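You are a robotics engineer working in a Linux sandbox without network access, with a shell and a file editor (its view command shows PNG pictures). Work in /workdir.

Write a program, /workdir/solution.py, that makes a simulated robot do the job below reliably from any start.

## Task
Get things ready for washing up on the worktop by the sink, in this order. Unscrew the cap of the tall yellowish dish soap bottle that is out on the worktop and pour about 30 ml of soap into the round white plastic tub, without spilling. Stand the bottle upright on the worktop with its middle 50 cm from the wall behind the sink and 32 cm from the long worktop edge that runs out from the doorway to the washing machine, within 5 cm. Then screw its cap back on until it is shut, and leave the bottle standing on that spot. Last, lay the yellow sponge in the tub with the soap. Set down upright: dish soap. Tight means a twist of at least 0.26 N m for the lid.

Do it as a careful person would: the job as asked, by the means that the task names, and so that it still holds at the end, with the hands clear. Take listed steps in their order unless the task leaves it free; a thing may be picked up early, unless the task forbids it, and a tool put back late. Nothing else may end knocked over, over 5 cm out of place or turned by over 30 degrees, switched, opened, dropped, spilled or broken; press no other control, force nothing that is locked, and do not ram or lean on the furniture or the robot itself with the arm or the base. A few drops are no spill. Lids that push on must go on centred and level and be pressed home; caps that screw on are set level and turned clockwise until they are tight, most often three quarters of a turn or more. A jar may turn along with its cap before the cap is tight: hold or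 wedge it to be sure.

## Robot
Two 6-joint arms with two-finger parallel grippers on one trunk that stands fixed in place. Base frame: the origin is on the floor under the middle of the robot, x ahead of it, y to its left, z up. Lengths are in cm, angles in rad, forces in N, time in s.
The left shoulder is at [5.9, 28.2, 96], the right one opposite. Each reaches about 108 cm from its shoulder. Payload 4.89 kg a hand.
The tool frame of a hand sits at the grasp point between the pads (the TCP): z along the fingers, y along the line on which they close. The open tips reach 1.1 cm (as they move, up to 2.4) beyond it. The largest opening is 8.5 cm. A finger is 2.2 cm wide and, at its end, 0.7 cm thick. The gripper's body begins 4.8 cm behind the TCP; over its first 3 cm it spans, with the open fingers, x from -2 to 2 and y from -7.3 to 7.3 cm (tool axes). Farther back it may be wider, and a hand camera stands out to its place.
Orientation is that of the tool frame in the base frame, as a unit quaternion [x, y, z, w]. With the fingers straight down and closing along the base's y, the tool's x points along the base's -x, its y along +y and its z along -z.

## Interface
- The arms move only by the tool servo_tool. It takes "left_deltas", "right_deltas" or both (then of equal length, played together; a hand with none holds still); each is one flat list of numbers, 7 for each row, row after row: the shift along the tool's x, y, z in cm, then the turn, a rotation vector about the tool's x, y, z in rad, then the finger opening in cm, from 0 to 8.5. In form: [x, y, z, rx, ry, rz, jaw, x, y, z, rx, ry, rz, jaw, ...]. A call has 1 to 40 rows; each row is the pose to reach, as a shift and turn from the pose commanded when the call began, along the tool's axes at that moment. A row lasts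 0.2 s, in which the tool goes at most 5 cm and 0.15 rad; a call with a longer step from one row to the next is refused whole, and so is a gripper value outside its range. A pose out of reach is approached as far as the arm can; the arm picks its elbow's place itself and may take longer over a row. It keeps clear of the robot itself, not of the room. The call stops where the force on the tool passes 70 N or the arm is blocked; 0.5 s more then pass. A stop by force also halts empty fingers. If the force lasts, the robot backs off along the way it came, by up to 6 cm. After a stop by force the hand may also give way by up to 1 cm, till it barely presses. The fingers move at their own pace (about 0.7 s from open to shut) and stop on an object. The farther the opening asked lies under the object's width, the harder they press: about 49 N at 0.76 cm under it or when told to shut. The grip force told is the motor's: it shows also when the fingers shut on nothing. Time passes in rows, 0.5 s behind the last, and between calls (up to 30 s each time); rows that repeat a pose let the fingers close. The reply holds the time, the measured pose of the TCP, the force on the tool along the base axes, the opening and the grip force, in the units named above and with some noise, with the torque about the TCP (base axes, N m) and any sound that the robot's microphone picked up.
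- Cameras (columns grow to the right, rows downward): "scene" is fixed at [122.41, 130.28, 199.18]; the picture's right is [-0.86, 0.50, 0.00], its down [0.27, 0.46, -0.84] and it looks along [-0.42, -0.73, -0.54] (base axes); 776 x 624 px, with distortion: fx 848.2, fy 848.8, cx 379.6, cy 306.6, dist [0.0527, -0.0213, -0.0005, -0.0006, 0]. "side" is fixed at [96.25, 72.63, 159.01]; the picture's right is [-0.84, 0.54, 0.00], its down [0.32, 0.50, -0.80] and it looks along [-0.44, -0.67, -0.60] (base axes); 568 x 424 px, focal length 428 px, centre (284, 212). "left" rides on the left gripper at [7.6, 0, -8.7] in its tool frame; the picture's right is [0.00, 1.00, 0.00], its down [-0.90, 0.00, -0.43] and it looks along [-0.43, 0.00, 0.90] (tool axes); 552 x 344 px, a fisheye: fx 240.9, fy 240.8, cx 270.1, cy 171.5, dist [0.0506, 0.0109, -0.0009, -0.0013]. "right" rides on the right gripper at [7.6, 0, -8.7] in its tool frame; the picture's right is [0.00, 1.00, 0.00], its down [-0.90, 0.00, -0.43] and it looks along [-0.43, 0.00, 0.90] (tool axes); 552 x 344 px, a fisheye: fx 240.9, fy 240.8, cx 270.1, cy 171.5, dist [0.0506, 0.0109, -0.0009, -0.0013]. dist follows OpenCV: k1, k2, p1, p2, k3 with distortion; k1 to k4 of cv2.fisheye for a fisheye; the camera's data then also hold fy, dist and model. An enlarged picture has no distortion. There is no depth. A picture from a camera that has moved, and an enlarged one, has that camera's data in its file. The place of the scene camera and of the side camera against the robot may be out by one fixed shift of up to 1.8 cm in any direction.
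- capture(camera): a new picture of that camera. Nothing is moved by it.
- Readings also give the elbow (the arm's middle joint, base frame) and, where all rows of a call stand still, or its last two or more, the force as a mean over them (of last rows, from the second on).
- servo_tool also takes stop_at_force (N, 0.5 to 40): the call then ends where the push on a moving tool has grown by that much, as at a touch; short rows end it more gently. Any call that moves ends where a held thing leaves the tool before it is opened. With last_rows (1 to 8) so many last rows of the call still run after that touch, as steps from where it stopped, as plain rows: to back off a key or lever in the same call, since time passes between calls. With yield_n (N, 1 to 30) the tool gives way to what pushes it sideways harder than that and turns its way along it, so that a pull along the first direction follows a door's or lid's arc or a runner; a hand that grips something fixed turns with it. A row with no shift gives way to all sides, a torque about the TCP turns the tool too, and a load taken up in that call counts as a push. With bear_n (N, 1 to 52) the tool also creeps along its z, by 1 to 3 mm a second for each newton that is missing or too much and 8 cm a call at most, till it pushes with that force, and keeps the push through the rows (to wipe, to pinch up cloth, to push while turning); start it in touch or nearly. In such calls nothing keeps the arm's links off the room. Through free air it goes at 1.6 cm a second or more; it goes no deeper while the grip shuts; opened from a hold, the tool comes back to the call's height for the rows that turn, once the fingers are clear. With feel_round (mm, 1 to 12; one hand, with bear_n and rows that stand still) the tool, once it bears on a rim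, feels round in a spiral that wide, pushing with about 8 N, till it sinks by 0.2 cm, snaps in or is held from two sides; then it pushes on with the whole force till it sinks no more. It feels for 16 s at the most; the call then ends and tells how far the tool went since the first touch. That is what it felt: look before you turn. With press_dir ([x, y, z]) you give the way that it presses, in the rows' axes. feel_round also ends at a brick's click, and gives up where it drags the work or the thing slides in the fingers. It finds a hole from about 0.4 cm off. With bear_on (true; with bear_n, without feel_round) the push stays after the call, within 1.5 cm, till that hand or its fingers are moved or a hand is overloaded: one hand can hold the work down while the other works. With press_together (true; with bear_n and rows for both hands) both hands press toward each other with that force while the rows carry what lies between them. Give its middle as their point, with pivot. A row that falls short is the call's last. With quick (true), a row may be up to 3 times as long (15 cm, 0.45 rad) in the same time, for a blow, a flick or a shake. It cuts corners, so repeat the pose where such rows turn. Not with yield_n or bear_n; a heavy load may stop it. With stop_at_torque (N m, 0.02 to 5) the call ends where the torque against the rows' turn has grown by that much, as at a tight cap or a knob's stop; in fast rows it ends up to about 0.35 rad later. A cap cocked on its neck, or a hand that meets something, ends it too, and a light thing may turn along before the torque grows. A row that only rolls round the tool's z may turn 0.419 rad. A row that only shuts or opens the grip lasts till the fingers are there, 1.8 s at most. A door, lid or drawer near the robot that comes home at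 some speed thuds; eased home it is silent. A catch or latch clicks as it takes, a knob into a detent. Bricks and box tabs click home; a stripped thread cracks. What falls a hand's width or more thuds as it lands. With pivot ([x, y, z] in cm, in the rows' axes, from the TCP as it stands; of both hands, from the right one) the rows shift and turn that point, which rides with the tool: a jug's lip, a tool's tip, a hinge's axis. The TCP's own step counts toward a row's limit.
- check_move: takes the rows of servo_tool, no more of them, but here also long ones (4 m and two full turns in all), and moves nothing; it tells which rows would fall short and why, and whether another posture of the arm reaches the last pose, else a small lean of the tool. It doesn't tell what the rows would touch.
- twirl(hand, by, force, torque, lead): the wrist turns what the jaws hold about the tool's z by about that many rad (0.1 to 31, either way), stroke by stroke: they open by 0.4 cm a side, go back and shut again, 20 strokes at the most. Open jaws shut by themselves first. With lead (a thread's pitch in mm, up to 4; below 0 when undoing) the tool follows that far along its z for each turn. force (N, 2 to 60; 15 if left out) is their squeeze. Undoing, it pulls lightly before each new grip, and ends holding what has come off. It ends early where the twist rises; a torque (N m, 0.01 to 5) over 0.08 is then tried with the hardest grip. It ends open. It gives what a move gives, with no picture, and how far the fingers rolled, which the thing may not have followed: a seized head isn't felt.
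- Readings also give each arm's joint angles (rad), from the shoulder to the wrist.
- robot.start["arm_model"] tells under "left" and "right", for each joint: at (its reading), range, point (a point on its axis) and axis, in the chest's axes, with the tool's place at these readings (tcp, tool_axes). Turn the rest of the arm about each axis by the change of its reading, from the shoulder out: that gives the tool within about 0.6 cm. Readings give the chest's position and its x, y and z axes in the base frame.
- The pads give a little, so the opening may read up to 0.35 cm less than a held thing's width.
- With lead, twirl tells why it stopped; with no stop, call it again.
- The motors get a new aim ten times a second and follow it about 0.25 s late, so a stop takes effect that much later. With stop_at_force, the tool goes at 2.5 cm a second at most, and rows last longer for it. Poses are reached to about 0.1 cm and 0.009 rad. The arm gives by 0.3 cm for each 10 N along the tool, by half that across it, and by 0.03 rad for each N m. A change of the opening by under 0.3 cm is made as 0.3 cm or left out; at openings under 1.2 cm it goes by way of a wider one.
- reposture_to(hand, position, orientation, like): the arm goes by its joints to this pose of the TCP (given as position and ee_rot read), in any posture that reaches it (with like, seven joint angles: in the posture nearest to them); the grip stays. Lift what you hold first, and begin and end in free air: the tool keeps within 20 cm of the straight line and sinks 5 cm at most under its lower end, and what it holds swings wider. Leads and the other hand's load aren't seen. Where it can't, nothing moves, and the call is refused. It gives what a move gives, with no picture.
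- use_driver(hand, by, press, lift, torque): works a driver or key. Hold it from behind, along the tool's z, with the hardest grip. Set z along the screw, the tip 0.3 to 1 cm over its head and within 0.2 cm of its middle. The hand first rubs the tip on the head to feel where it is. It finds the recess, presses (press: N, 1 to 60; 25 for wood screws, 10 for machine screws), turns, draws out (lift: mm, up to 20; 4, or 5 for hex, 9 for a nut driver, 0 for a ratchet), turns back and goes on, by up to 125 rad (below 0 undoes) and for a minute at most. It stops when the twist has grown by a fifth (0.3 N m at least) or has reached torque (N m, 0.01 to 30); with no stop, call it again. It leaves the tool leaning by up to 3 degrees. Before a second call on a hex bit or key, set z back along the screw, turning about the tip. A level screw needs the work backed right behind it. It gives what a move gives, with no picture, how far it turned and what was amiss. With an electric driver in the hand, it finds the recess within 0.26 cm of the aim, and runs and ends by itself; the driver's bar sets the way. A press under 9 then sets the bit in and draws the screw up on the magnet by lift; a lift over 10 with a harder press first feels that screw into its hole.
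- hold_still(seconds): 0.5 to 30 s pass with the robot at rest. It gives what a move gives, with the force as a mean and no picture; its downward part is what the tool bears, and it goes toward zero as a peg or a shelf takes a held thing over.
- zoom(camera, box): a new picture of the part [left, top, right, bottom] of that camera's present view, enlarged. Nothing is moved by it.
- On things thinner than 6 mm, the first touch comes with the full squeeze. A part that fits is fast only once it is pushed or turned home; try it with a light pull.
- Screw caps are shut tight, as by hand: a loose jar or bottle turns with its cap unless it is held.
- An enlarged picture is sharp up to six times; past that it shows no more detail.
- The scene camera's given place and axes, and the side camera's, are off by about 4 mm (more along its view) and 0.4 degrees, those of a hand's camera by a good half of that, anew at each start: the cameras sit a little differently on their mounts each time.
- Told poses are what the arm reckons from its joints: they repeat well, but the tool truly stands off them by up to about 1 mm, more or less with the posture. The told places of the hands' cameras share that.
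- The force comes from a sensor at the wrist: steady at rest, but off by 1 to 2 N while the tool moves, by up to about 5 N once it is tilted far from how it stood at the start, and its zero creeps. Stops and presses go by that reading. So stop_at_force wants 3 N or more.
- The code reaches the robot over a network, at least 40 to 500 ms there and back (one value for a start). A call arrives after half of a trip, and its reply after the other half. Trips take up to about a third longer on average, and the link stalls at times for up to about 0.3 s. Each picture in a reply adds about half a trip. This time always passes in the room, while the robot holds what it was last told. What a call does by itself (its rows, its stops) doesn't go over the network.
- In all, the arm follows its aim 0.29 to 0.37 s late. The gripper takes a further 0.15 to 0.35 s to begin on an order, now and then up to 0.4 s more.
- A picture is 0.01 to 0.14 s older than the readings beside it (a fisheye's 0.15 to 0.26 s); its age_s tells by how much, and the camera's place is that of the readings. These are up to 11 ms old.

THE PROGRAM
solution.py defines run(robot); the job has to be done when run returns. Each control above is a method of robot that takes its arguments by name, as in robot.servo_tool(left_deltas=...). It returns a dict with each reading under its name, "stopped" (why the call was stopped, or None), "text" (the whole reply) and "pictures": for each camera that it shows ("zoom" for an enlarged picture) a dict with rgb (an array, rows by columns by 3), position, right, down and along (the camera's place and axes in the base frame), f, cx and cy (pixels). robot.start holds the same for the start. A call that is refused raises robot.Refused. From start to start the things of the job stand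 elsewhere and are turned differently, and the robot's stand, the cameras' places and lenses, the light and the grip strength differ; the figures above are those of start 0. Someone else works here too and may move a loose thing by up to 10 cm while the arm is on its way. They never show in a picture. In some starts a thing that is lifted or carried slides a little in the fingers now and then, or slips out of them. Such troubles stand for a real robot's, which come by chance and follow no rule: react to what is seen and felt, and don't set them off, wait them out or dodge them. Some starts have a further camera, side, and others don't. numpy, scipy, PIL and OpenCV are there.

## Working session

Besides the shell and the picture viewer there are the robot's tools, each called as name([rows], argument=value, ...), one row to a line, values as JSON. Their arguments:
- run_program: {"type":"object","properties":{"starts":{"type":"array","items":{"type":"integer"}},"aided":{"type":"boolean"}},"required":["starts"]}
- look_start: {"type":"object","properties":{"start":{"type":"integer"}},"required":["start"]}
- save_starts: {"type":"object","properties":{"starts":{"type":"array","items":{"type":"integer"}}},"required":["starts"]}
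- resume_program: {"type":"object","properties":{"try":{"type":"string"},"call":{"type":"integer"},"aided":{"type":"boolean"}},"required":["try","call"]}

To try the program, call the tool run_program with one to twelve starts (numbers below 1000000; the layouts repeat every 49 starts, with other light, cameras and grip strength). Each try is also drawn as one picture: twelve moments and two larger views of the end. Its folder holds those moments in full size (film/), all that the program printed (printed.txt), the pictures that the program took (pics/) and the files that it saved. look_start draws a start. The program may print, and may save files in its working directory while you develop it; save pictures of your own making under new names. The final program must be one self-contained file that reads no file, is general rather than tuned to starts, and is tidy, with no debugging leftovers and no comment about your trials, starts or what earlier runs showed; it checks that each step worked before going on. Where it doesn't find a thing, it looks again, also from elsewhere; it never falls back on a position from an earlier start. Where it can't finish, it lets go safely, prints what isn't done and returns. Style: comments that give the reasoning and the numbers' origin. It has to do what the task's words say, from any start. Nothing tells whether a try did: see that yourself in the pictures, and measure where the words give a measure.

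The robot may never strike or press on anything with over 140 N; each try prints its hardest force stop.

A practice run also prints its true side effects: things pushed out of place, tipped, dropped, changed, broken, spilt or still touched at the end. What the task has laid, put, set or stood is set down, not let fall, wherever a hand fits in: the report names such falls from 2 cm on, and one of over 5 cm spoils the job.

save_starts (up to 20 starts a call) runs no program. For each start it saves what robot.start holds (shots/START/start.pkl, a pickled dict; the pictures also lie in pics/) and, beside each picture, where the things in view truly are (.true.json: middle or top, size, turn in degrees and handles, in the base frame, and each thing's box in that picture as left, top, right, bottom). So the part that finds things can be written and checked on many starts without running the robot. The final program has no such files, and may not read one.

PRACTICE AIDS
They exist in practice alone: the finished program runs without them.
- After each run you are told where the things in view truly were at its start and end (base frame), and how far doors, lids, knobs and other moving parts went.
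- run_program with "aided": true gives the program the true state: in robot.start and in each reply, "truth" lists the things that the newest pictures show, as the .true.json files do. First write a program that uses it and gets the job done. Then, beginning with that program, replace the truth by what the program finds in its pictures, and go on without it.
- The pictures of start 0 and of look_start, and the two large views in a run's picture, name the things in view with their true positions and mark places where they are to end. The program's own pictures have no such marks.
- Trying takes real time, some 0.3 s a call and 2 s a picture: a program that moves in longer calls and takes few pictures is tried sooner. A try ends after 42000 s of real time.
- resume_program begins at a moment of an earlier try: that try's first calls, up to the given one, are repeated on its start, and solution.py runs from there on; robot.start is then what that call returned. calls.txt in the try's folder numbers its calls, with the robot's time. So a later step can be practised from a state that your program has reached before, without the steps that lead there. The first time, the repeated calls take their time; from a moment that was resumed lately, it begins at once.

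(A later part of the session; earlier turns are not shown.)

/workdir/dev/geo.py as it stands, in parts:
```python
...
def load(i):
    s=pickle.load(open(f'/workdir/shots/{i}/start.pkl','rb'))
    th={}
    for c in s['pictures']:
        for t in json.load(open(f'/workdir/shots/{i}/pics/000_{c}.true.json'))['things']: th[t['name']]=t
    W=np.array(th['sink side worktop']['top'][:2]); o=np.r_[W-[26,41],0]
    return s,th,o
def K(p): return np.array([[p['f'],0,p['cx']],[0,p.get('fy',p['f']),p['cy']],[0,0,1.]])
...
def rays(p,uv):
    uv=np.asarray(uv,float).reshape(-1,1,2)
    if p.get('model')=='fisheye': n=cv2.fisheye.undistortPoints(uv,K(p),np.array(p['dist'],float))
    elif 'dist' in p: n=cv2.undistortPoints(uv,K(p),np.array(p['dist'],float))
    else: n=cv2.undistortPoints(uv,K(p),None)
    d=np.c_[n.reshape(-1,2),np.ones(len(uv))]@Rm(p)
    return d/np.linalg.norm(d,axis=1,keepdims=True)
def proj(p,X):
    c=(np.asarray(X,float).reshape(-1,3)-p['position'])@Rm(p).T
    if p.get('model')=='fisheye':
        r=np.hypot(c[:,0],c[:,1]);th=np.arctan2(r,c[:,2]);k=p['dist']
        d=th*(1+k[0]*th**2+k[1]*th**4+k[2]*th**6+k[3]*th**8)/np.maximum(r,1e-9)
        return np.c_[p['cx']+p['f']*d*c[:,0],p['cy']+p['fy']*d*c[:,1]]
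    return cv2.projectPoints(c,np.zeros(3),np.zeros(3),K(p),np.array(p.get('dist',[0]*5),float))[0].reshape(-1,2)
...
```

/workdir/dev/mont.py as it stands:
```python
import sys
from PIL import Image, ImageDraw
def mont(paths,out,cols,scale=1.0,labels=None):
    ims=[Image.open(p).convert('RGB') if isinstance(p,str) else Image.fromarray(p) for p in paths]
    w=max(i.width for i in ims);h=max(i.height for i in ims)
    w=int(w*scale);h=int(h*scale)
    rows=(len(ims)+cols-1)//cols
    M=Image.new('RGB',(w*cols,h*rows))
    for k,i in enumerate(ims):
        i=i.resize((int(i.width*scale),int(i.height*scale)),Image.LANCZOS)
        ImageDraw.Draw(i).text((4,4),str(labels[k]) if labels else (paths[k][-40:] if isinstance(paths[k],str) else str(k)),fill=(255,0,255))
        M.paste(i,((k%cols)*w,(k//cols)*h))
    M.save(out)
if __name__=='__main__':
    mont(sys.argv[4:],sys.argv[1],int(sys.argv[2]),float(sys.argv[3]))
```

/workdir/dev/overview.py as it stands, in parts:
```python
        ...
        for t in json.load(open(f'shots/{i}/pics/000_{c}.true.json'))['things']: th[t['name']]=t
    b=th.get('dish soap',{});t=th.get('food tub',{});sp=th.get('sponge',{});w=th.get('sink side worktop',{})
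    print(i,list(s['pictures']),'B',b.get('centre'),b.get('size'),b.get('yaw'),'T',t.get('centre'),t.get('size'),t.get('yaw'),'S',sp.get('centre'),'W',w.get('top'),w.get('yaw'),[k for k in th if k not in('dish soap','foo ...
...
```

View /tmp/m1.png

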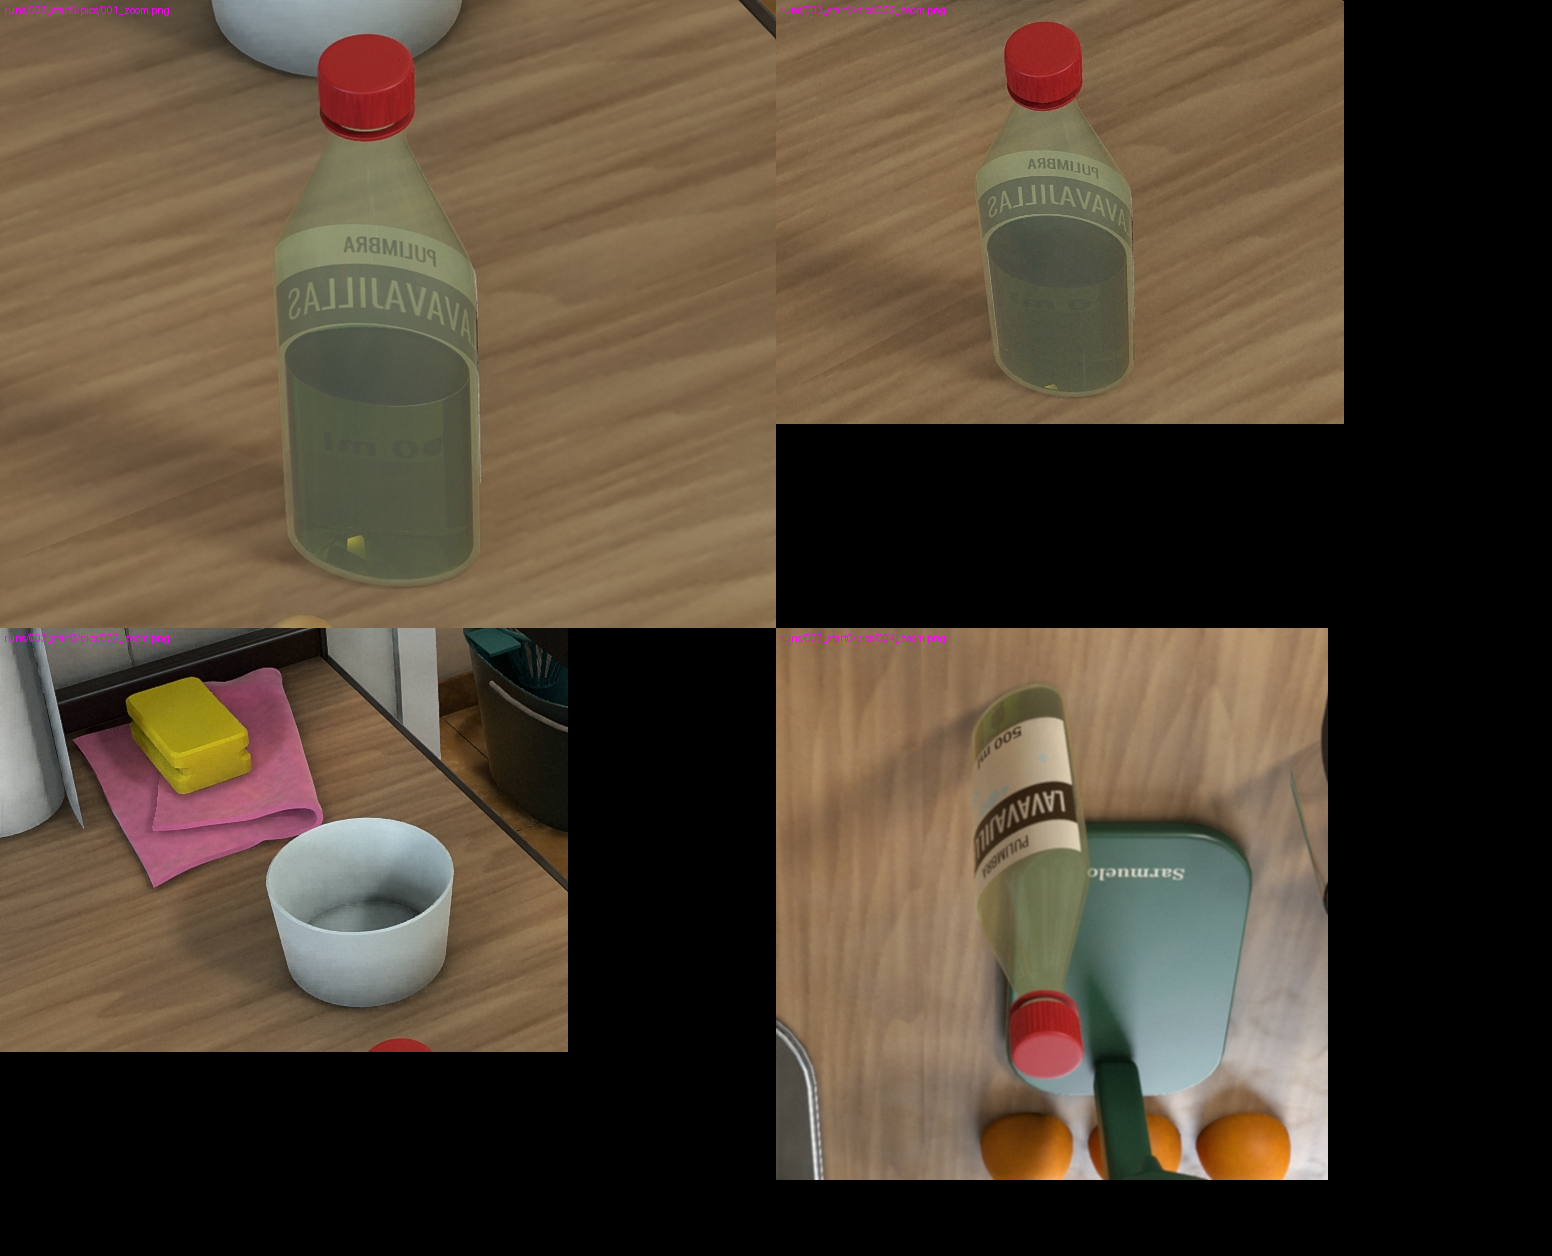

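```bash
cd /workdir
cat > dev/kin.py <<'E'
import numpy as np
from scipy.spatial.transform import Rotation as Rot
def rot(axis,a):
    x,y,z=axis;K=np.array([[0,-z,y],[z,0,-x],[-y,x,0]]);return np.eye(3)+np.sin(a)*K+(1-np.cos(a))*K@K
class Arm:
    def __init__(s,m,chest=(0,0,96)):
        k=[0,1,3,4,5,6]
        s.q0=np.array(m['at'])[k];s.lim=np.array(m['range'])[k];s.P=np.array(m['point'])[k]+chest
        s.A=np.array(m['axis'])[k];s.A/=np.linalg.norm(s.A,axis=1)[:,None];s.tcp=np.array(m['tcp'])+chest;s.R=np.array(m['tool_axes']).T
    def fk(s,q):
        R=np.eye(3);t=np.zeros(3);P=[];A=[]
        for i in range(6):
            P.append(R@s.P[i]+t);A.append(R@s.A[i])
            Ri=rot(s.A[i],q[i]-s.q0[i]);t=R@(s.P[i]-Ri@s.P[i])+t;R=R@Ri
        return R@s.tcp+t,R@s.R,np.array(P),np.array(A)
    def ik(s,p,R,q):
        q=np.array(q,float)
        for it in range(80):
            pp,RR,P,A=s.fk(q)
            e=np.r_[p-pp,30*Rot.from_matrix(R@RR.T).as_rotvec()]
            if np.linalg.norm(e)<0.02: return q
            J=np.r_[np.cross(A,pp-P).T,30*A.T]
            d=J.T@np.linalg.solve(J@J.T+1.0*np.eye(6),e)
            q=np.clip(q+d*min(1,0.4/np.abs(d).max()),s.lim[:,0],s.lim[:,1])
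        return None
def down(az,tilt):
    # fingers down, leaning toward azimuth az by tilt; camera (tool x) toward the robot
    return rot([0,0,1],az)@rot([0,1,0],-tilt)@np.diag([-1.,1,-1])
def side(az,pitch):
    return rot([0,0,1],az)@rot([0,1,0],pitch)@np.array([[0,0,1.],[0,-1,0],[1,0,0]])
E
cd dev; python3 - <<'E'
from geo import *; from kin import *
np.set_printoptions(precision=2,suppress=True,linewidth=150)
s,th,o=load(0)
L=Arm(s['arm_model']['left']);R=Arm(s['arm_model']['right'])
print('cap reach')
for g in [(80,15),(85,5),(85,15),(75,-5)]:
    base=np.arctan2(g[1]-42,g[0]-6)
    for tilt in [0,10,15,20,25,30]:
        ok=[]
        for da in range(-90,91,15):
            q=L.ik(np.r_[g,112.5],down(base+np.radians(da),np.radians(tilt)),L.q0)
            ok.append('  - ' if q is None else '%4.2f'%q[2])
        print(g,tilt,' '.join(ok))
print('side')
for g in [(80,15),(85,15),(75,-5),(55,20),(60,35)]:
    for az in [0,20,40,60,80]:
        q=R.ik(np.r_[g,102],side(np.radians(az),np.radians(8)),[0.5,0.5,1.5,3.6,-1.57,0])
        q2=R.ik(np.r_[g,102],side(np.radians(az),np.radians(8)),[0.5,0.5,1.5,0.5,-1.57,0])
        print(g,az,q,q2, None if q is None else R.fk(q)[2][2:].round(0).tolist())
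E
```

```text
cap reach
(80, 15) 0 0.52 0.52 0.53 0.52 0.52 0.52 0.52 0.52 0.52 0.52 0.52 0.53 0.52
(80, 15) 10 0.51 0.62 0.70 0.77 0.82 0.85 0.86 0.85 0.82 0.78 0.72 0.64 0.54
(80, 15) 15 0.51 0.66 0.78 0.87 0.93 0.97 0.98 0.97 0.94 0.88 0.80 0.69 0.55
(80, 15) 20 0.51 0.70 0.85 0.96 1.04 1.08 1.10 1.08 1.04 0.97 0.88 0.74 0.57
(80, 15) 25 0.51 0.74 0.92 1.04 1.13 1.18 1.20 1.18 1.14 1.06 0.94 0.79 0.58
(80, 15) 30 0.50 0.78 0.98 1.12 1.22 1.27 1.29 1.27 1.22 1.13 1.01 0.84 0.60
(85, 5) 0   -    -    -    -    -    -    -    -    -    -    -    -    - 
(85, 5) 10   -    -    -    -    -    -    -    -    -    -    -    -    - 
(85, 5) 15   -    -    -  0.12 0.35 0.44 0.47 0.44 0.37 0.18   -    -    - 
(85, 5) 20   -    -    -  0.42 0.56 0.64 0.67 0.65 0.57 0.44 0.14   -    - 
(85, 5) 25   -    -  0.32 0.58 0.72 0.79 0.82 0.79 0.72 0.60 0.37   -    - 
(85, 5) 30   -    -  0.47 0.70 0.84 0.92 0.94 0.92 0.84 0.72 0.50   -    - 
(85, 15) 0   -    -    -    -    -    -    -    -    -    -    -    -    - 
(85, 15) 10   -    -  0.29 0.42 0.50 0.55 0.57 0.56 0.52 0.44 0.33 0.03   - 
(85, 15) 15   -  0.18 0.44 0.59 0.67 0.72 0.74 0.73 0.68 0.60 0.48 0.26   - 
(85, 15) 20   -  0.30 0.56 0.71 0.81 0.86 0.88 0.87 0.82 0.73 0.59 0.37   - 
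(85, 15) 25   -  0.38 0.65 0.82 0.92 0.98 1.00 0.99 0.93 0.83 0.69 0.46   - 
(85, 15) 30   -  0.46 0.74 0.91 1.03 1.09 1.11 1.09 1.03 0.92 0.77 0.53   - 
(75, -5) 0   -    -    -    -    -    -    -    -    -    -    -    -    - 
(75, -5) 10   -    -  0.29 0.43 0.50 0.55 0.57 0.56 0.52 0.44 0.33 0.04   - 
(75, -5) 15   -  0.18 0.45 0.58 0.67 0.72 0.74 0.73 0.68 0.60 0.48 0.26   - 
(75, -5) 20   -  0.30 0.56 0.71 0.81 0.86 0.88 0.87 0.82 0.73 0.59 0.37   - 
(75, -5) 25   -  0.38 0.65 0.82 0.92 0.98 1.00 0.99 0.93 0.83 0.69 0.46   - 
(75, -5) 30   -  0.46 0.74 0.91 1.03 1.09 1.11 1.09 1.03 0.92 0.77 0.53   - 
side
(80, 15) 0 [ 0.67  1.07  0.54 -0.14 -2.24  0.11] [ 0.67  1.07  0.54 -0.14 -2.24  0.11] [[35.0, -18.0, 116.0], [65.0, 6.0, 115.0], [57.0, 16.0, 115.0], [66.0, 15.0, 104.0]]
(80, 15) 20 [ 0.57  0.88  0.9   0.06 -1.79  0.03] [ 0.57  0.88  0.9   0.06 -1.79  0.03] [[33.0, -24.0, 123.0], [66.0, -3.0, 115.0], [59.0, 8.0, 115.0], [67.0, 10.0, 104.0]]
(80, 15) 40 [ 0.45  0.83  0.97  0.09 -1.32 -0.04] [ 0.45  0.83  0.97  0.09 -1.32 -0.04] [[34.0, -28.0, 125.0], [68.0, -11.0, 115.0], [63.0, 0.0, 115.0], [69.0, 6.0, 104.0]]
(80, 15) 60 [ 0.34  0.92  0.83 -0.01 -0.87 -0.12] [ 0.34  0.92  0.82 -0.01 -0.87 -0.12] [[38.0, -30.0, 122.0], [74.0, -17.0, 115.0], [70.0, -5.0, 115.0], [73.0, 3.0, 104.0]]
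(80, 15) 80 [ 0.27  1.27  0.13 -0.48 -0.47 -0.28] [ 0.27  1.28  0.13 -0.48 -0.47 -0.28] [[45.0, -30.0, 108.0], [82.0, -20.0, 115.0], [79.0, -8.0, 115.0], [78.0, 1.0, 104.0]]
(85, 15) 0 None None None
(85, 15) 20 [ 0.53  1.    0.66 -0.05 -1.75  0.03] [ 0.53  1.    0.66 -0.05 -1.75  0.03] [[36.0, -23.0, 119.0], [70.0, -3.0, 115.0], [64.0, 8.0, 115.0], [72.0, 10.0, 104.0]]
(85, 15) 40 [ 0.42  0.96  0.74 -0.02 -1.29 -0.04] [ 0.42  0.96  0.74 -0.02 -1.29 -0.04] [[38.0, -27.0, 120.0], [73.0, -11.0, 115.0], [68.0, 0.0, 115.0], [74.0, 6.0, 104.0]]
(85, 15) 60 [ 0.32  1.09  0.5  -0.17 -0.85 -0.12] [ 0.32  1.09  0.5  -0.17 -0.85 -0.12] [[42.0, -30.0, 116.0], [79.0, -17.0, 115.0], [75.0, -5.0, 115.0], [78.0, 3.0, 104.0]]
(85, 15) 80 None None None
(75, -5) 0 None [ 0.46  0.57  1.44  0.28 -2.02  0.07] None
(75, -5) 20 None [ 0.31  0.48  1.57  0.35 -1.53 -0.01] None
(75, -5) 40 None [ 0.16  0.5   1.56  0.32 -1.04 -0.08] None
(75, -5) 60 None [ 0.05  0.61  1.37  0.16 -0.59 -0.21] None
(75, -5) 80 None [-0.    0.89  0.92 -0.44 -0.22 -0.67] None
(55, 20) 0 None [ 0.99  0.79  1.06  0.03 -2.54  0.21] None
(55, 20) 20 None [ 0.89  0.6   1.38  0.25 -2.1   0.08] None
(55, 20) 40 None [ 0.75  0.51  1.54  0.33 -1.62  0.01] None
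(55, 20) 60 None [ 0.6   0.5   1.54  0.32 -1.12 -0.07] None
(55, 20) 80 None [ 0.48  0.6   1.39  0.19 -0.67 -0.18] None
(60, 35) 0 None None None
(60, 35) 20 [ 0.96  1.06  0.56 -0.13 -2.18  0.1 ] [ 0.96  1.06  0.56 -0.13 -2.18  0.1 ] [[27.0, -11.0, 117.0], [49.0, 21.0, 115.0], [38.0, 28.0, 115.0], [47.0, 30.0, 104.0]]
(60, 35) 40 [ 0.86  0.88  0.89  0.06 -1.73  0.02] [ 0.86  0.88  0.89  0.06 -1.73  0.02] [[27.0, -17.0, 123.0], [52.0, 12.0, 115.0], [43.0, 21.0, 115.0], [49.0, 26.0, 104.0]]
(60, 35) 60 [ 0.74  0.86  0.94  0.07 -1.26 -0.04] [ 0.74  0.86  0.94  0.07 -1.26 -0.04] [[29.0, -20.0, 124.0], [58.0, 6.0, 115.0], [49.0, 15.0, 115.0], [53.0, 23.0, 104.0]]
(60, 35) 80 [ 0.64  0.96  0.74 -0.06 -0.82 -0.13] [ 0.64  0.96  0.74 -0.06 -0.82 -0.13] [[34.0, -21.0, 120.0], [65.0, 2.0, 115.0], [57.0, 13.0, 115.0], [58.0, 21.0, 104.0]]
```

```bash
cd /workdir/dev; cat >> geo.py <<'E'
from PIL import Image
def pic(path):
    p=json.load(open(path.replace('.png','.json')));p={k:(np.array(v) if isinstance(v,list) else v) for k,v in p.items()}
    p['rgb']=np.array(Image.open(path).convert('RGB'));return p
def ell(c,a,b,yaw,z,n=90):
    t=np.linspace(0,2*np.pi,n);y=np.radians(yaw)
    return np.c_[c[0]+a*np.cos(t)*np.cos(y)-b*np.sin(t)*np.sin(y),c[1]+a*np.cos(t)*np.sin(y)+b*np.sin(t)*np.cos(y),np.full(n,z)]
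def draw(im,uv,col=(0,255,255),s=1):
    cv2.polylines(im,[np.round(((uv+.5)*s-.5)*16).astype(np.int32)],False,col,1,cv2.LINE_AA,4)
E
python3 - <<'E'
from geo import *
from mont import mont
ims=[]
for f in ['004','002','001']:
    p=pic(f'/workdir/runs/003_start0/pics/{f}_zoom.png');im=cv2.resize(p['rgb'],None,fx=1.5,fy=1.5,interpolation=cv2.INTER_CUBIC)
    # shift the camera so that the cap top fits
    c=(76.7,33)
    if f!='004':
        top={'002':(267,44),'001':(366,62)}[f]
        d=rays(p,top)[0];X=np.r_[c,112.3];p['position']=X-d*np.linalg.norm(X-p['position'])
    for a,b,z in [(3.6,2.15,90),(3.6,2.15,104),(1.35,1.35,109.7),(1.6,1.6,110.7),(1.6,1.6,112.3),(3.4,1.95,99)]:
        draw(im,proj(p,ell(c,a,b,47,z)),(255,0,255),1.5) if False else None
        draw(im,proj(p,ell(c,a,b,-43,z)),s=1.5)
    x=int(proj(p,np.r_[c,101])[0,0]*1.5)
    ims.append(im[:,max(0,x-250):x+250])
mont(ims,'/tmp/m1.png',3)
E
```

```text
(no output)
```

View /tmp/m1.png

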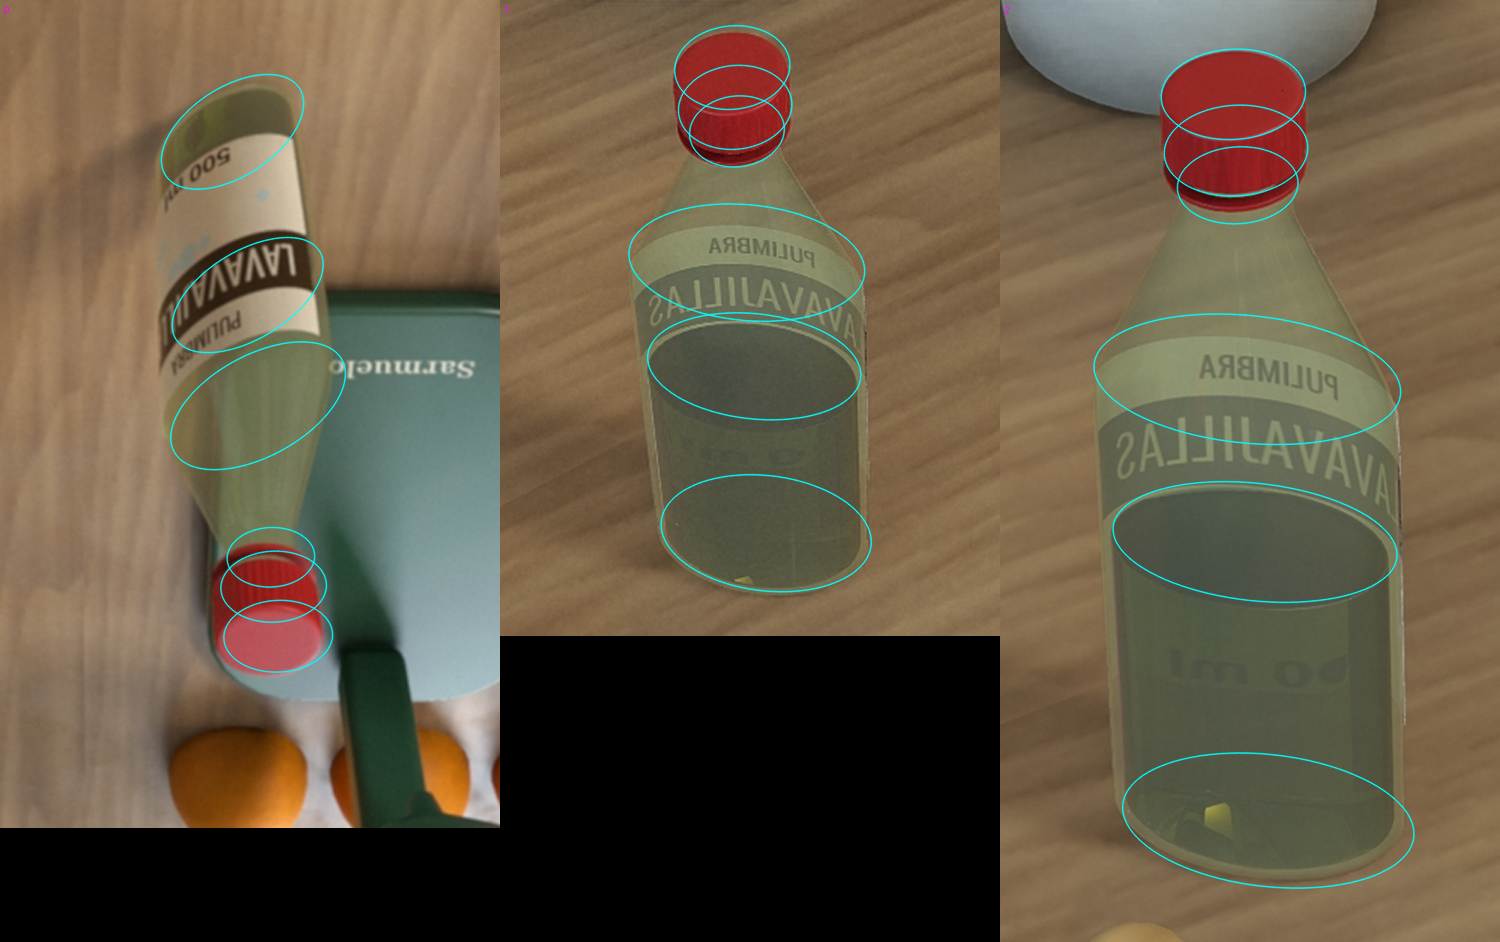

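```bash
cd /workdir; cat > dev/rig.py <<'E'
import numpy as np
from scipy.spatial.transform import Rotation
from kin import *
UP=np.array([0,0,1.])
rad=np.radians
def rv(R): return Rotation.from_matrix(R).as_rotvec()
def wrap(a,p=2*np.pi): return (a+p/2)%p-p/2
class Rig:
    def __init__(s,robot):
        s.robot=robot;s.now=dict(robot.start);s.truth={}
        s.jaw={h:8.5 if s.now[h+'_grip_force']<5 else 0.0 for h in('left','right')}
        s.note(robot.start)
    def note(s,r):
        if 'left_position' in r: s.now=r
        for t in r.get('truth',[]): s.truth[t['name']]=t
        return r
    def pose(s,h): return np.array(s.now[h+'_position']),Rotation.from_quat(s.now[h+'_ee_rot']).as_matrix()
    def q(s,h): return np.array(s.now[h+'_joint angles'])[[0,1,3,4,5,6]]
    def play(s,h,poses,jaw=None,**o):
        if jaw is not None: s.jaw[h]=jaw
        for i in range(0,len(poses),40):
            p0,R0=s.pose(h)
            rows=[np.r_[R0.T@(p-p0),rv(R0.T@R),s.jaw[h]] for p,R in poses[i:i+40]]
            r=s.note(s.robot.servo_tool(**{h+'_deltas':[float(v) for v in np.ravel(rows)]},**o))
            if r['stopped']: break
        return r
    def move(s,h,p,R=None,jaw=None,speed=3.0,turn=0.1,about=None,**o):
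        p0,R0=s.pose(h);R=R0 if R is None else R;p=np.array(p,float)
        w=rv(R@R0.T)
        n=int(np.ceil(1.4*max(np.linalg.norm(p-p0)/speed,np.linalg.norm(w)/turn,0.5)))
        t=np.arange(1,n+1)/n;t=t-0.4*np.sin(2*np.pi*t)/(2*np.pi)
        a=np.zeros(3) if about is None else about
        out=[]
        for k in t:
            Rk=Rotation.from_rotvec(w*k).as_matrix()@R0
            out.append((p0+R0@a+k*(p+R@a-p0-R0@a)-Rk@a,Rk))
        return s.play(h,out,jaw,**o)
    def shift(s,h,d,**o): return s.move(h,s.pose(h)[0]+d,**o)
    def grip(s,h,jaw): return s.play(h,[s.pose(h)]*2,jaw)
    def show(s,tag=''):
        n=s.now
        print(tag,'t',n['time'],'stop',n['stopped'],*[f"| {h[0]} p{n[h+'_position']} F{n.get(h+'_mean force',n[h+'_force'])} T{n[h+'_torque']} w{n[h+'_gripper_width']} g{n[h+'_grip_force']}" for h in('left','right')])
        ex=[l for l in n['text'].split('\n') if not l.startswith(('left_','right_','chest','time','left joints','right joints'))]
        if ex: print('   ',ex)
    def look(s,cam,X=None,size=None):
        from geo import proj
        r=s.note(s.robot.capture(camera=cam));p=r['pictures'][cam]
        if X is None: return p
        u,v=proj(p,X)[0];h=size/2*p['f']/np.linalg.norm(X-p['position'])
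        H,W=p['rgb'].shape[:2]
        box=[max(0,u-h),max(0,v-h),min(W,u+h),min(H,v+h)]
        return s.note(s.robot.zoom(camera=cam,box=[int(b) for b in box]))['pictures']['zoom']
E
cat > solution.py <<'E'
import sys; sys.path.insert(0,'/workdir/dev')
from rig import *
np.set_printoptions(precision=2,suppress=True)
def run(robot):
    g=Rig(robot);T=g.truth
    o=np.array(T['sink side worktop']['top'])-[26,41,90]
    B=np.array(T['dish soap']['centre']);yaw=rad(T['dish soap']['yaw'])
    W=o+[16,66,0]
    phi=np.arctan2(W[1]+42,W[0]-6)-rad(8)
    d=wrap(phi-yaw,np.pi)
    a1=np.arctan2(B[1]-42,B[0]-6)-d/2; a2=a1+d
    tilt=rad(20);zt=113.1
    R1=down(a1,tilt)
    g.move('left',[B[0],B[1],zt]-R1[:,2]*8,R1,jaw=6);g.show('above')
    g.look('left')
    g.move('left',[B[0],B[1],zt],R1,speed=1.5);g.show('at cap')
    g.grip('left',2.0);g.show('gripped')
    g.look('left');g.look('side',np.r_[B[:2],112],14)
    g.shift('left',UP*1.5,speed=1);g.note(robot.hold_still(seconds=2));g.show('lifted')
    g.move('left',[W[0],W[1],zt+1.5],down(a2,tilt),speed=2,turn=0.08);g.show('carried')
    g.shift('left',-UP*2.5,speed=0.2,stop_at_force=4);g.show('set down')
    g.look('left');print(T['dish soap'],T.get('lid'))
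    Rs=side(phi,rad(8));P=np.r_[W[:2],101.5]
    A=Arm(robot.start['arm_model']['right'])
    pre=P-Rs[:,2]*14+UP*8
    q=A.ik(pre,Rs,[0.5,0.5,1.5,0.3,-1.57,0]);print(q)
    g.note(robot.reposture_to(hand='right',position=list(pre),orientation=list(Rotation.from_matrix(Rs).as_quat()),like=list(np.insert(q,2,0))));g.show('repost');print(g.q('right'))
    g.move('right',P-Rs[:,2]*10,Rs);g.look('right')
    g.move('right',P,Rs,speed=1.5,stop_at_force=6);g.show('around')
    g.grip('right',3.3);g.show('gripped body')
    g.look('right');g.look('scene')
    print(T['dish soap'],T.get('lid'))
E
```

```text
(no output)
```

run_program(starts=[0], aided=true)

```text
start 0: the program ran to its end; ended at 36 s after 19 calls; force stops 0; side effects: dish soap is still touched; dish soap/cap is still touched; picture: runs/004_start0/film.png
truly, at the start (base frame, cm): dish soap middle [76.7, 33.0, 101.0], turned -43.0 degrees; food tub middle [64.0, 3.6, 93.5], turned -30.0 degrees; sink side worktop top [74.0, 6.0, 90.0], turned 180.0 degrees; sponge middle [65.0, -23.5, 93.0]
truly, at the end (base frame, cm): dish soap middle [64.1, 31.0, 101.0], turned 44.0 degrees; food tub middle [64.0, 3.6, 93.5], turned -30.0 degrees; sink side worktop top [74.0, 6.0, 90.0], turned 180.0 degrees; sponge middle [65.0, -23.5, 93.0]; lid middle [64.1, 31.0, 111.6], turned 44.0 degrees; water glass middle [81.0, 53.5, 94.8], turned 180.0 degrees; coffee mill crank middle [90.0, 58.2, 109.4], turned to -0.0 degrees (shut 0.0, open 360.0); citrus press middle [98.3, 41.0, 102.6], turned -90.0 degrees; coffee mill drawer middle [88.0, 64.0, 93.0], slid to -0.0 (shut 0.0, open 7.5); citrus press lever middle [103.2, 41.0, 126.1], turned to -0.0 degrees (shut 0.0, open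 76.0); coffee mill middle [90.0, 64.0, 98.9], turned -90.0 degrees
truly, parts that move: citrus press lever turns from 0 (shut) to 76 (open) degrees: -0 at the start, -0 to -0 on the way, -0 at the end; coffee mill crank turns from 0 (shut) to 360 (open) degrees: -0 at the start, -0 to -0 on the way, -0 at the end; coffee mill drawer slides from 0 (shut) to 75 (open) mm: -0 at the start, -0 to -0 on the way, -0 at the end
0.2 | r p[37.36, -10.55, 132.15] F[-0.1, -0.8, -0.4] T[0.1, -0.01, -0.01] w8.51 g0.0
at cap t 7.1 stop None | l p[76.66, 32.98, 113.04] F[-0.6, 0.6, 0.3] T[-0.07, -0.08, 0.0] w6.04 g0.1 | r p[37.37, -10.55, 132.14] F[-0.4, -0.8, -0.4] T[0.11, -0.06, 0.0] w8.51 g0.1
gripped t 8.8 stop None | l p[76.66, 32.98, 113.04] F[-0.05, 0.42, 0.46] T[-0.08, 0.03, -0.02] w3.12 g48.4 | r p[37.36, -10.55, 132.14] F[-0.25, -0.93, -0.39] T[0.08, -0.04, 0.0] w8.51 g0.1
lifted t 13.2 stop None | l p[76.61, 33.02, 114.54] F[-0.62, -0.32, -3.19] T[0.0, -0.12, 0.01] w3.12 g48.9 | r p[37.37, -10.55, 132.14] F[-0.24, -0.91, -0.4] T[0.13, -0.04, -0.01] w8.51 g0.1
carried t 19.3 stop None | l p[64.08, 30.92, 114.58] F[0.2, 0.6, -2.2] T[-0.06, 0.05, -0.01] w3.12 g48.0 | r p[37.37, -10.55, 132.14] F[-0.2, 0.1, -0.7] T[-0.02, -0.02, -0.01] w8.51 g0.0
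set down t 22.6 stop stopped in row 14 (left hand): the force on the tool changed by as much as was asked; the commanded pose now lies on the row's line, as far along as the tool got | l p[64.1, 30.93, 113.08] F[-0.2, 0.3, -2.3] T[-0.03, -0.01, -0.01] w3.12 g48.6 | r p[37.37, -10.55, 132.14] F[-0.2, 0.3, -0.8] T[-0.05, -0.03, -0.01] w8.51 g0.1
    ["stopped in row 14 (left hand): the force on the tool changed by as much as was asked; the commanded pose now lies on the row's line, as far along as the tool got"]
{'name': 'dish soap', 'centre': [64.1, 31.0, 101.0], 'size': [7.2, 4.3, 22.0], 'yaw': 44.0, 'tilt': 0, 'foot_top_z': [90.0, 112.0]} {'name': 'lid', 'centre': [64.1, 31.0, 111.6], 'size': [3.2, 3.2, 1.6], 'yaw': 44.0, 'tilt': 0, 'foot_top_z': [110.8, 112.4]}
[ 0.75  0.43  1.39  0.11 -1.56 -0.  ]
repost t 27.2 stop None | l p[64.1, 30.93, 113.08] F[0.1, 0.0, -1.0] T[0.02, 0.06, 0.02] w3.12 g48.4 | r p[53.94, 21.5, 111.41] F[-0.6, -0.1, -0.1] T[0.06, -0.01, -0.07] w8.51 g0.1
[ 0.75  0.43  1.39  0.12 -1.56 -0.  ]
around t 33.8 stop None | l p[64.1, 30.94, 113.08] F[0.1, 0.0, -0.8] T[-0.01, 0.06, 0.0] w3.12 g48.1 | r p[63.99, 30.98, 101.53] F[-0.5, -0.3, -0.7] T[0.15, -0.07, -0.04] w8.51 g0.0
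gripped body t 35.8 stop None | l p[64.1, 30.94, 113.08] F[-0.04, 0.23, -0.93] T[0.01, 0.05, 0.01] w3.12 g48.5 | r p[64.0, 30.96, 101.53] F[-0.56, -0.62, -0.56] T[0.14, -0.06, -0.04] w4.24 g42.5
{'name': 'dish soap', 'centre': [64.1, 31.0, 101.0], 'size': [7.2, 4.3, 22.0], 'yaw': 44.0, 'tilt': 0, 'foot_top_z': [90.0, 112.0]} {'name': 'lid', 'centre': [64.1, 31.0, 111.6], 'size': [3.2, 3.2, 1.6], 'yaw': 44.0, 'tilt': 0, 'foot_top_z': [110.7, 112.4]}
```

```bash
cd /workdir; ls runs/004_start0/pics/*.png; cat runs/004_start0/calls.txt | tail -4; python3 dev/mont.py /tmp/m1.png 3 1 $(ls runs/004_start0/pics/*.png | grep -v /000_ | grep -v side)
```

```text
runs/004_start0/pics/000_left.png
runs/004_start0/pics/000_right.png
runs/004_start0/pics/000_scene.png
runs/004_start0/pics/000_side.png
runs/004_start0/pics/002_left.png
runs/004_start0/pics/006_left.png
runs/004_start0/pics/007_side.png
runs/004_start0/pics/008_zoom.png
runs/004_start0/pics/015_left.png
runs/004_start0/pics/019_right.png
runs/004_start0/pics/023_right.png
runs/004_start0/pics/024_scene.png
16 33.8 s servo_tool
17 35.8 s servo_tool
18 35.9 s capture
19 36.0 s capture
```

View /tmp/m1.png

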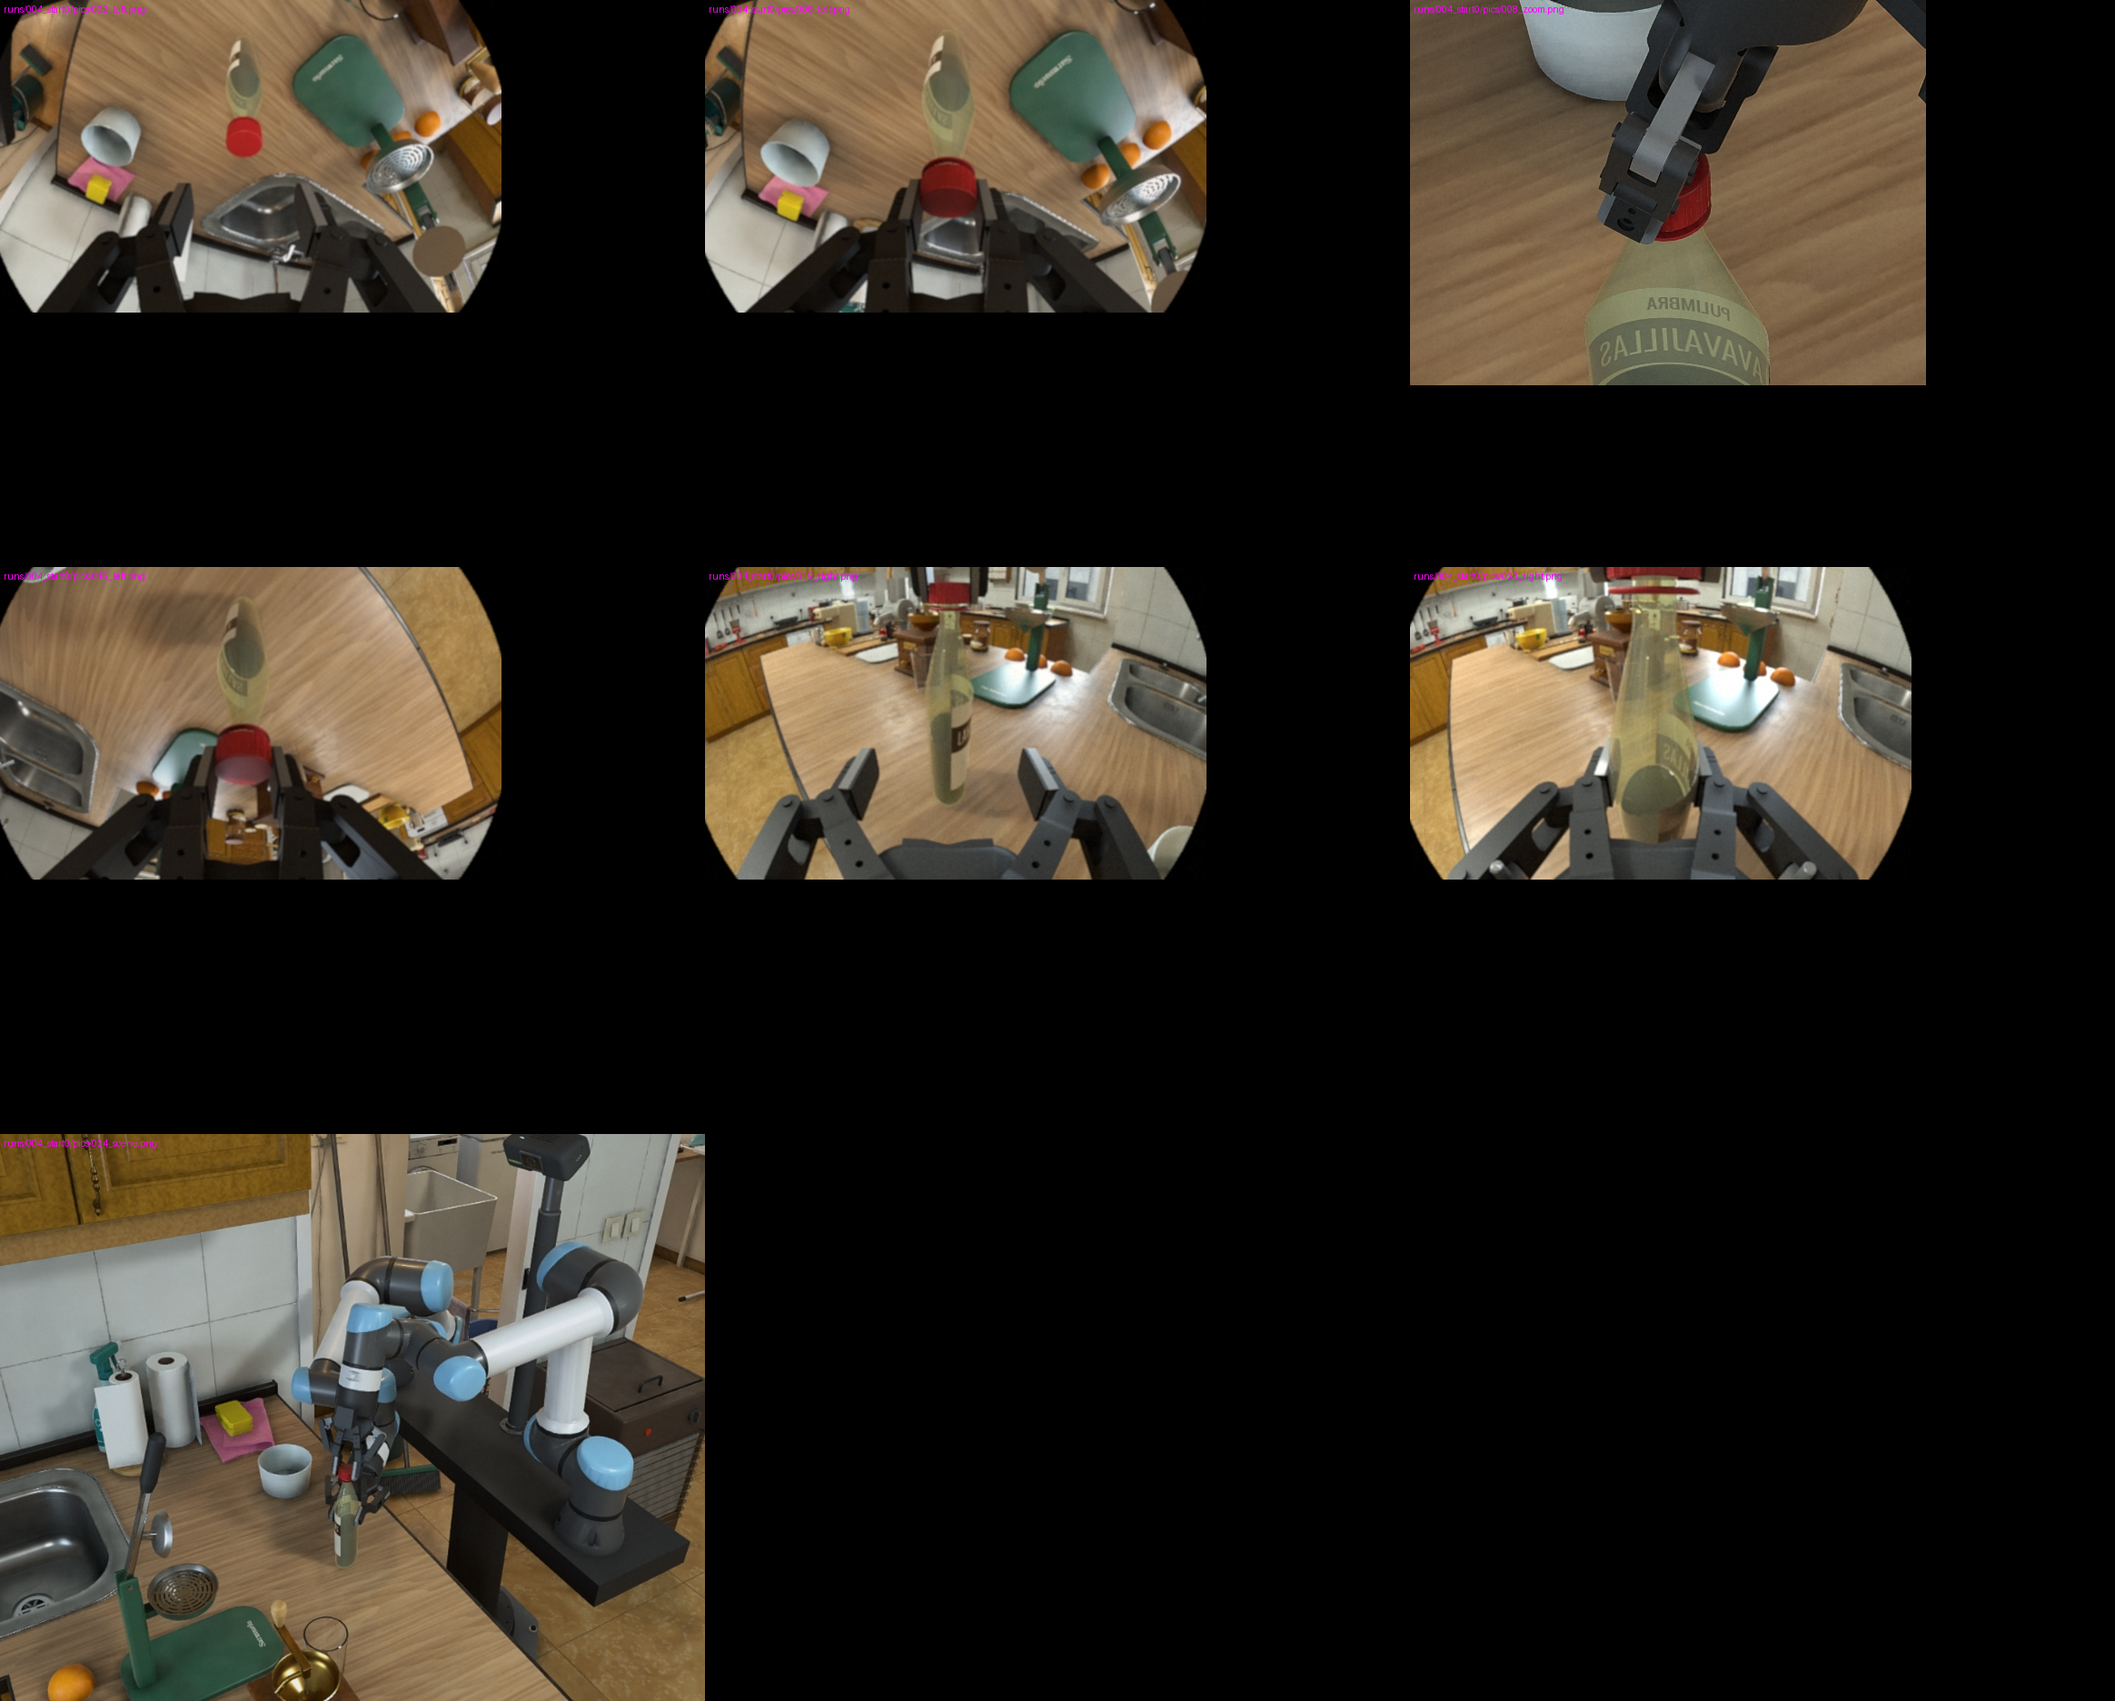

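```bash
cd /workdir; cat > solution.py <<'E'
import sys; sys.path.insert(0,'/workdir/dev')
from rig import *
np.set_printoptions(precision=2,suppress=True)
def run(robot):
    g=Rig.__new__(Rig);g.robot=robot;g.truth={};g.jaw={'left':2.0,'right':3.3}
    g.note(robot.hold_still(seconds=0.5));T=g.truth
    p,R=g.pose('left');base=np.arctan2(p[1]-42,p[0]-6);tilt=rad(20)
    g.grip('left',4.4)
    z=p[2]
    for k in range(7):
        g.move('left',np.r_[p[:2],z],down(base-rad(35),tilt),turn=0.14)
        g.grip('left',2.0);g.show('grip')
        for j in range(2):
            g.move('left',np.r_[p[:2],z+0.03*(j+1)],down(base+rad(35)*j,tilt),turn=0.08);g.show('turn')
        z+=0.06
        g.look('left');print(T.get('lid'),T['dish soap']['yaw'])
        g.shift('left',UP*0.3,speed=0.15);g.note(robot.hold_still(seconds=0.5));g.show('pull')
        g.look('left');print(T.get('lid'))
        if g.now['left_mean force'][2]>-2.5: break
        g.shift('left',-UP*0.3,speed=0.15)
        g.grip('left',4.4)
    g.shift('left',UP*3,speed=0.4,stop_at_force=5);g.show('up')
    g.look('left');g.look('right');print(T.get('lid'))
E
```

```text
(no output)
```

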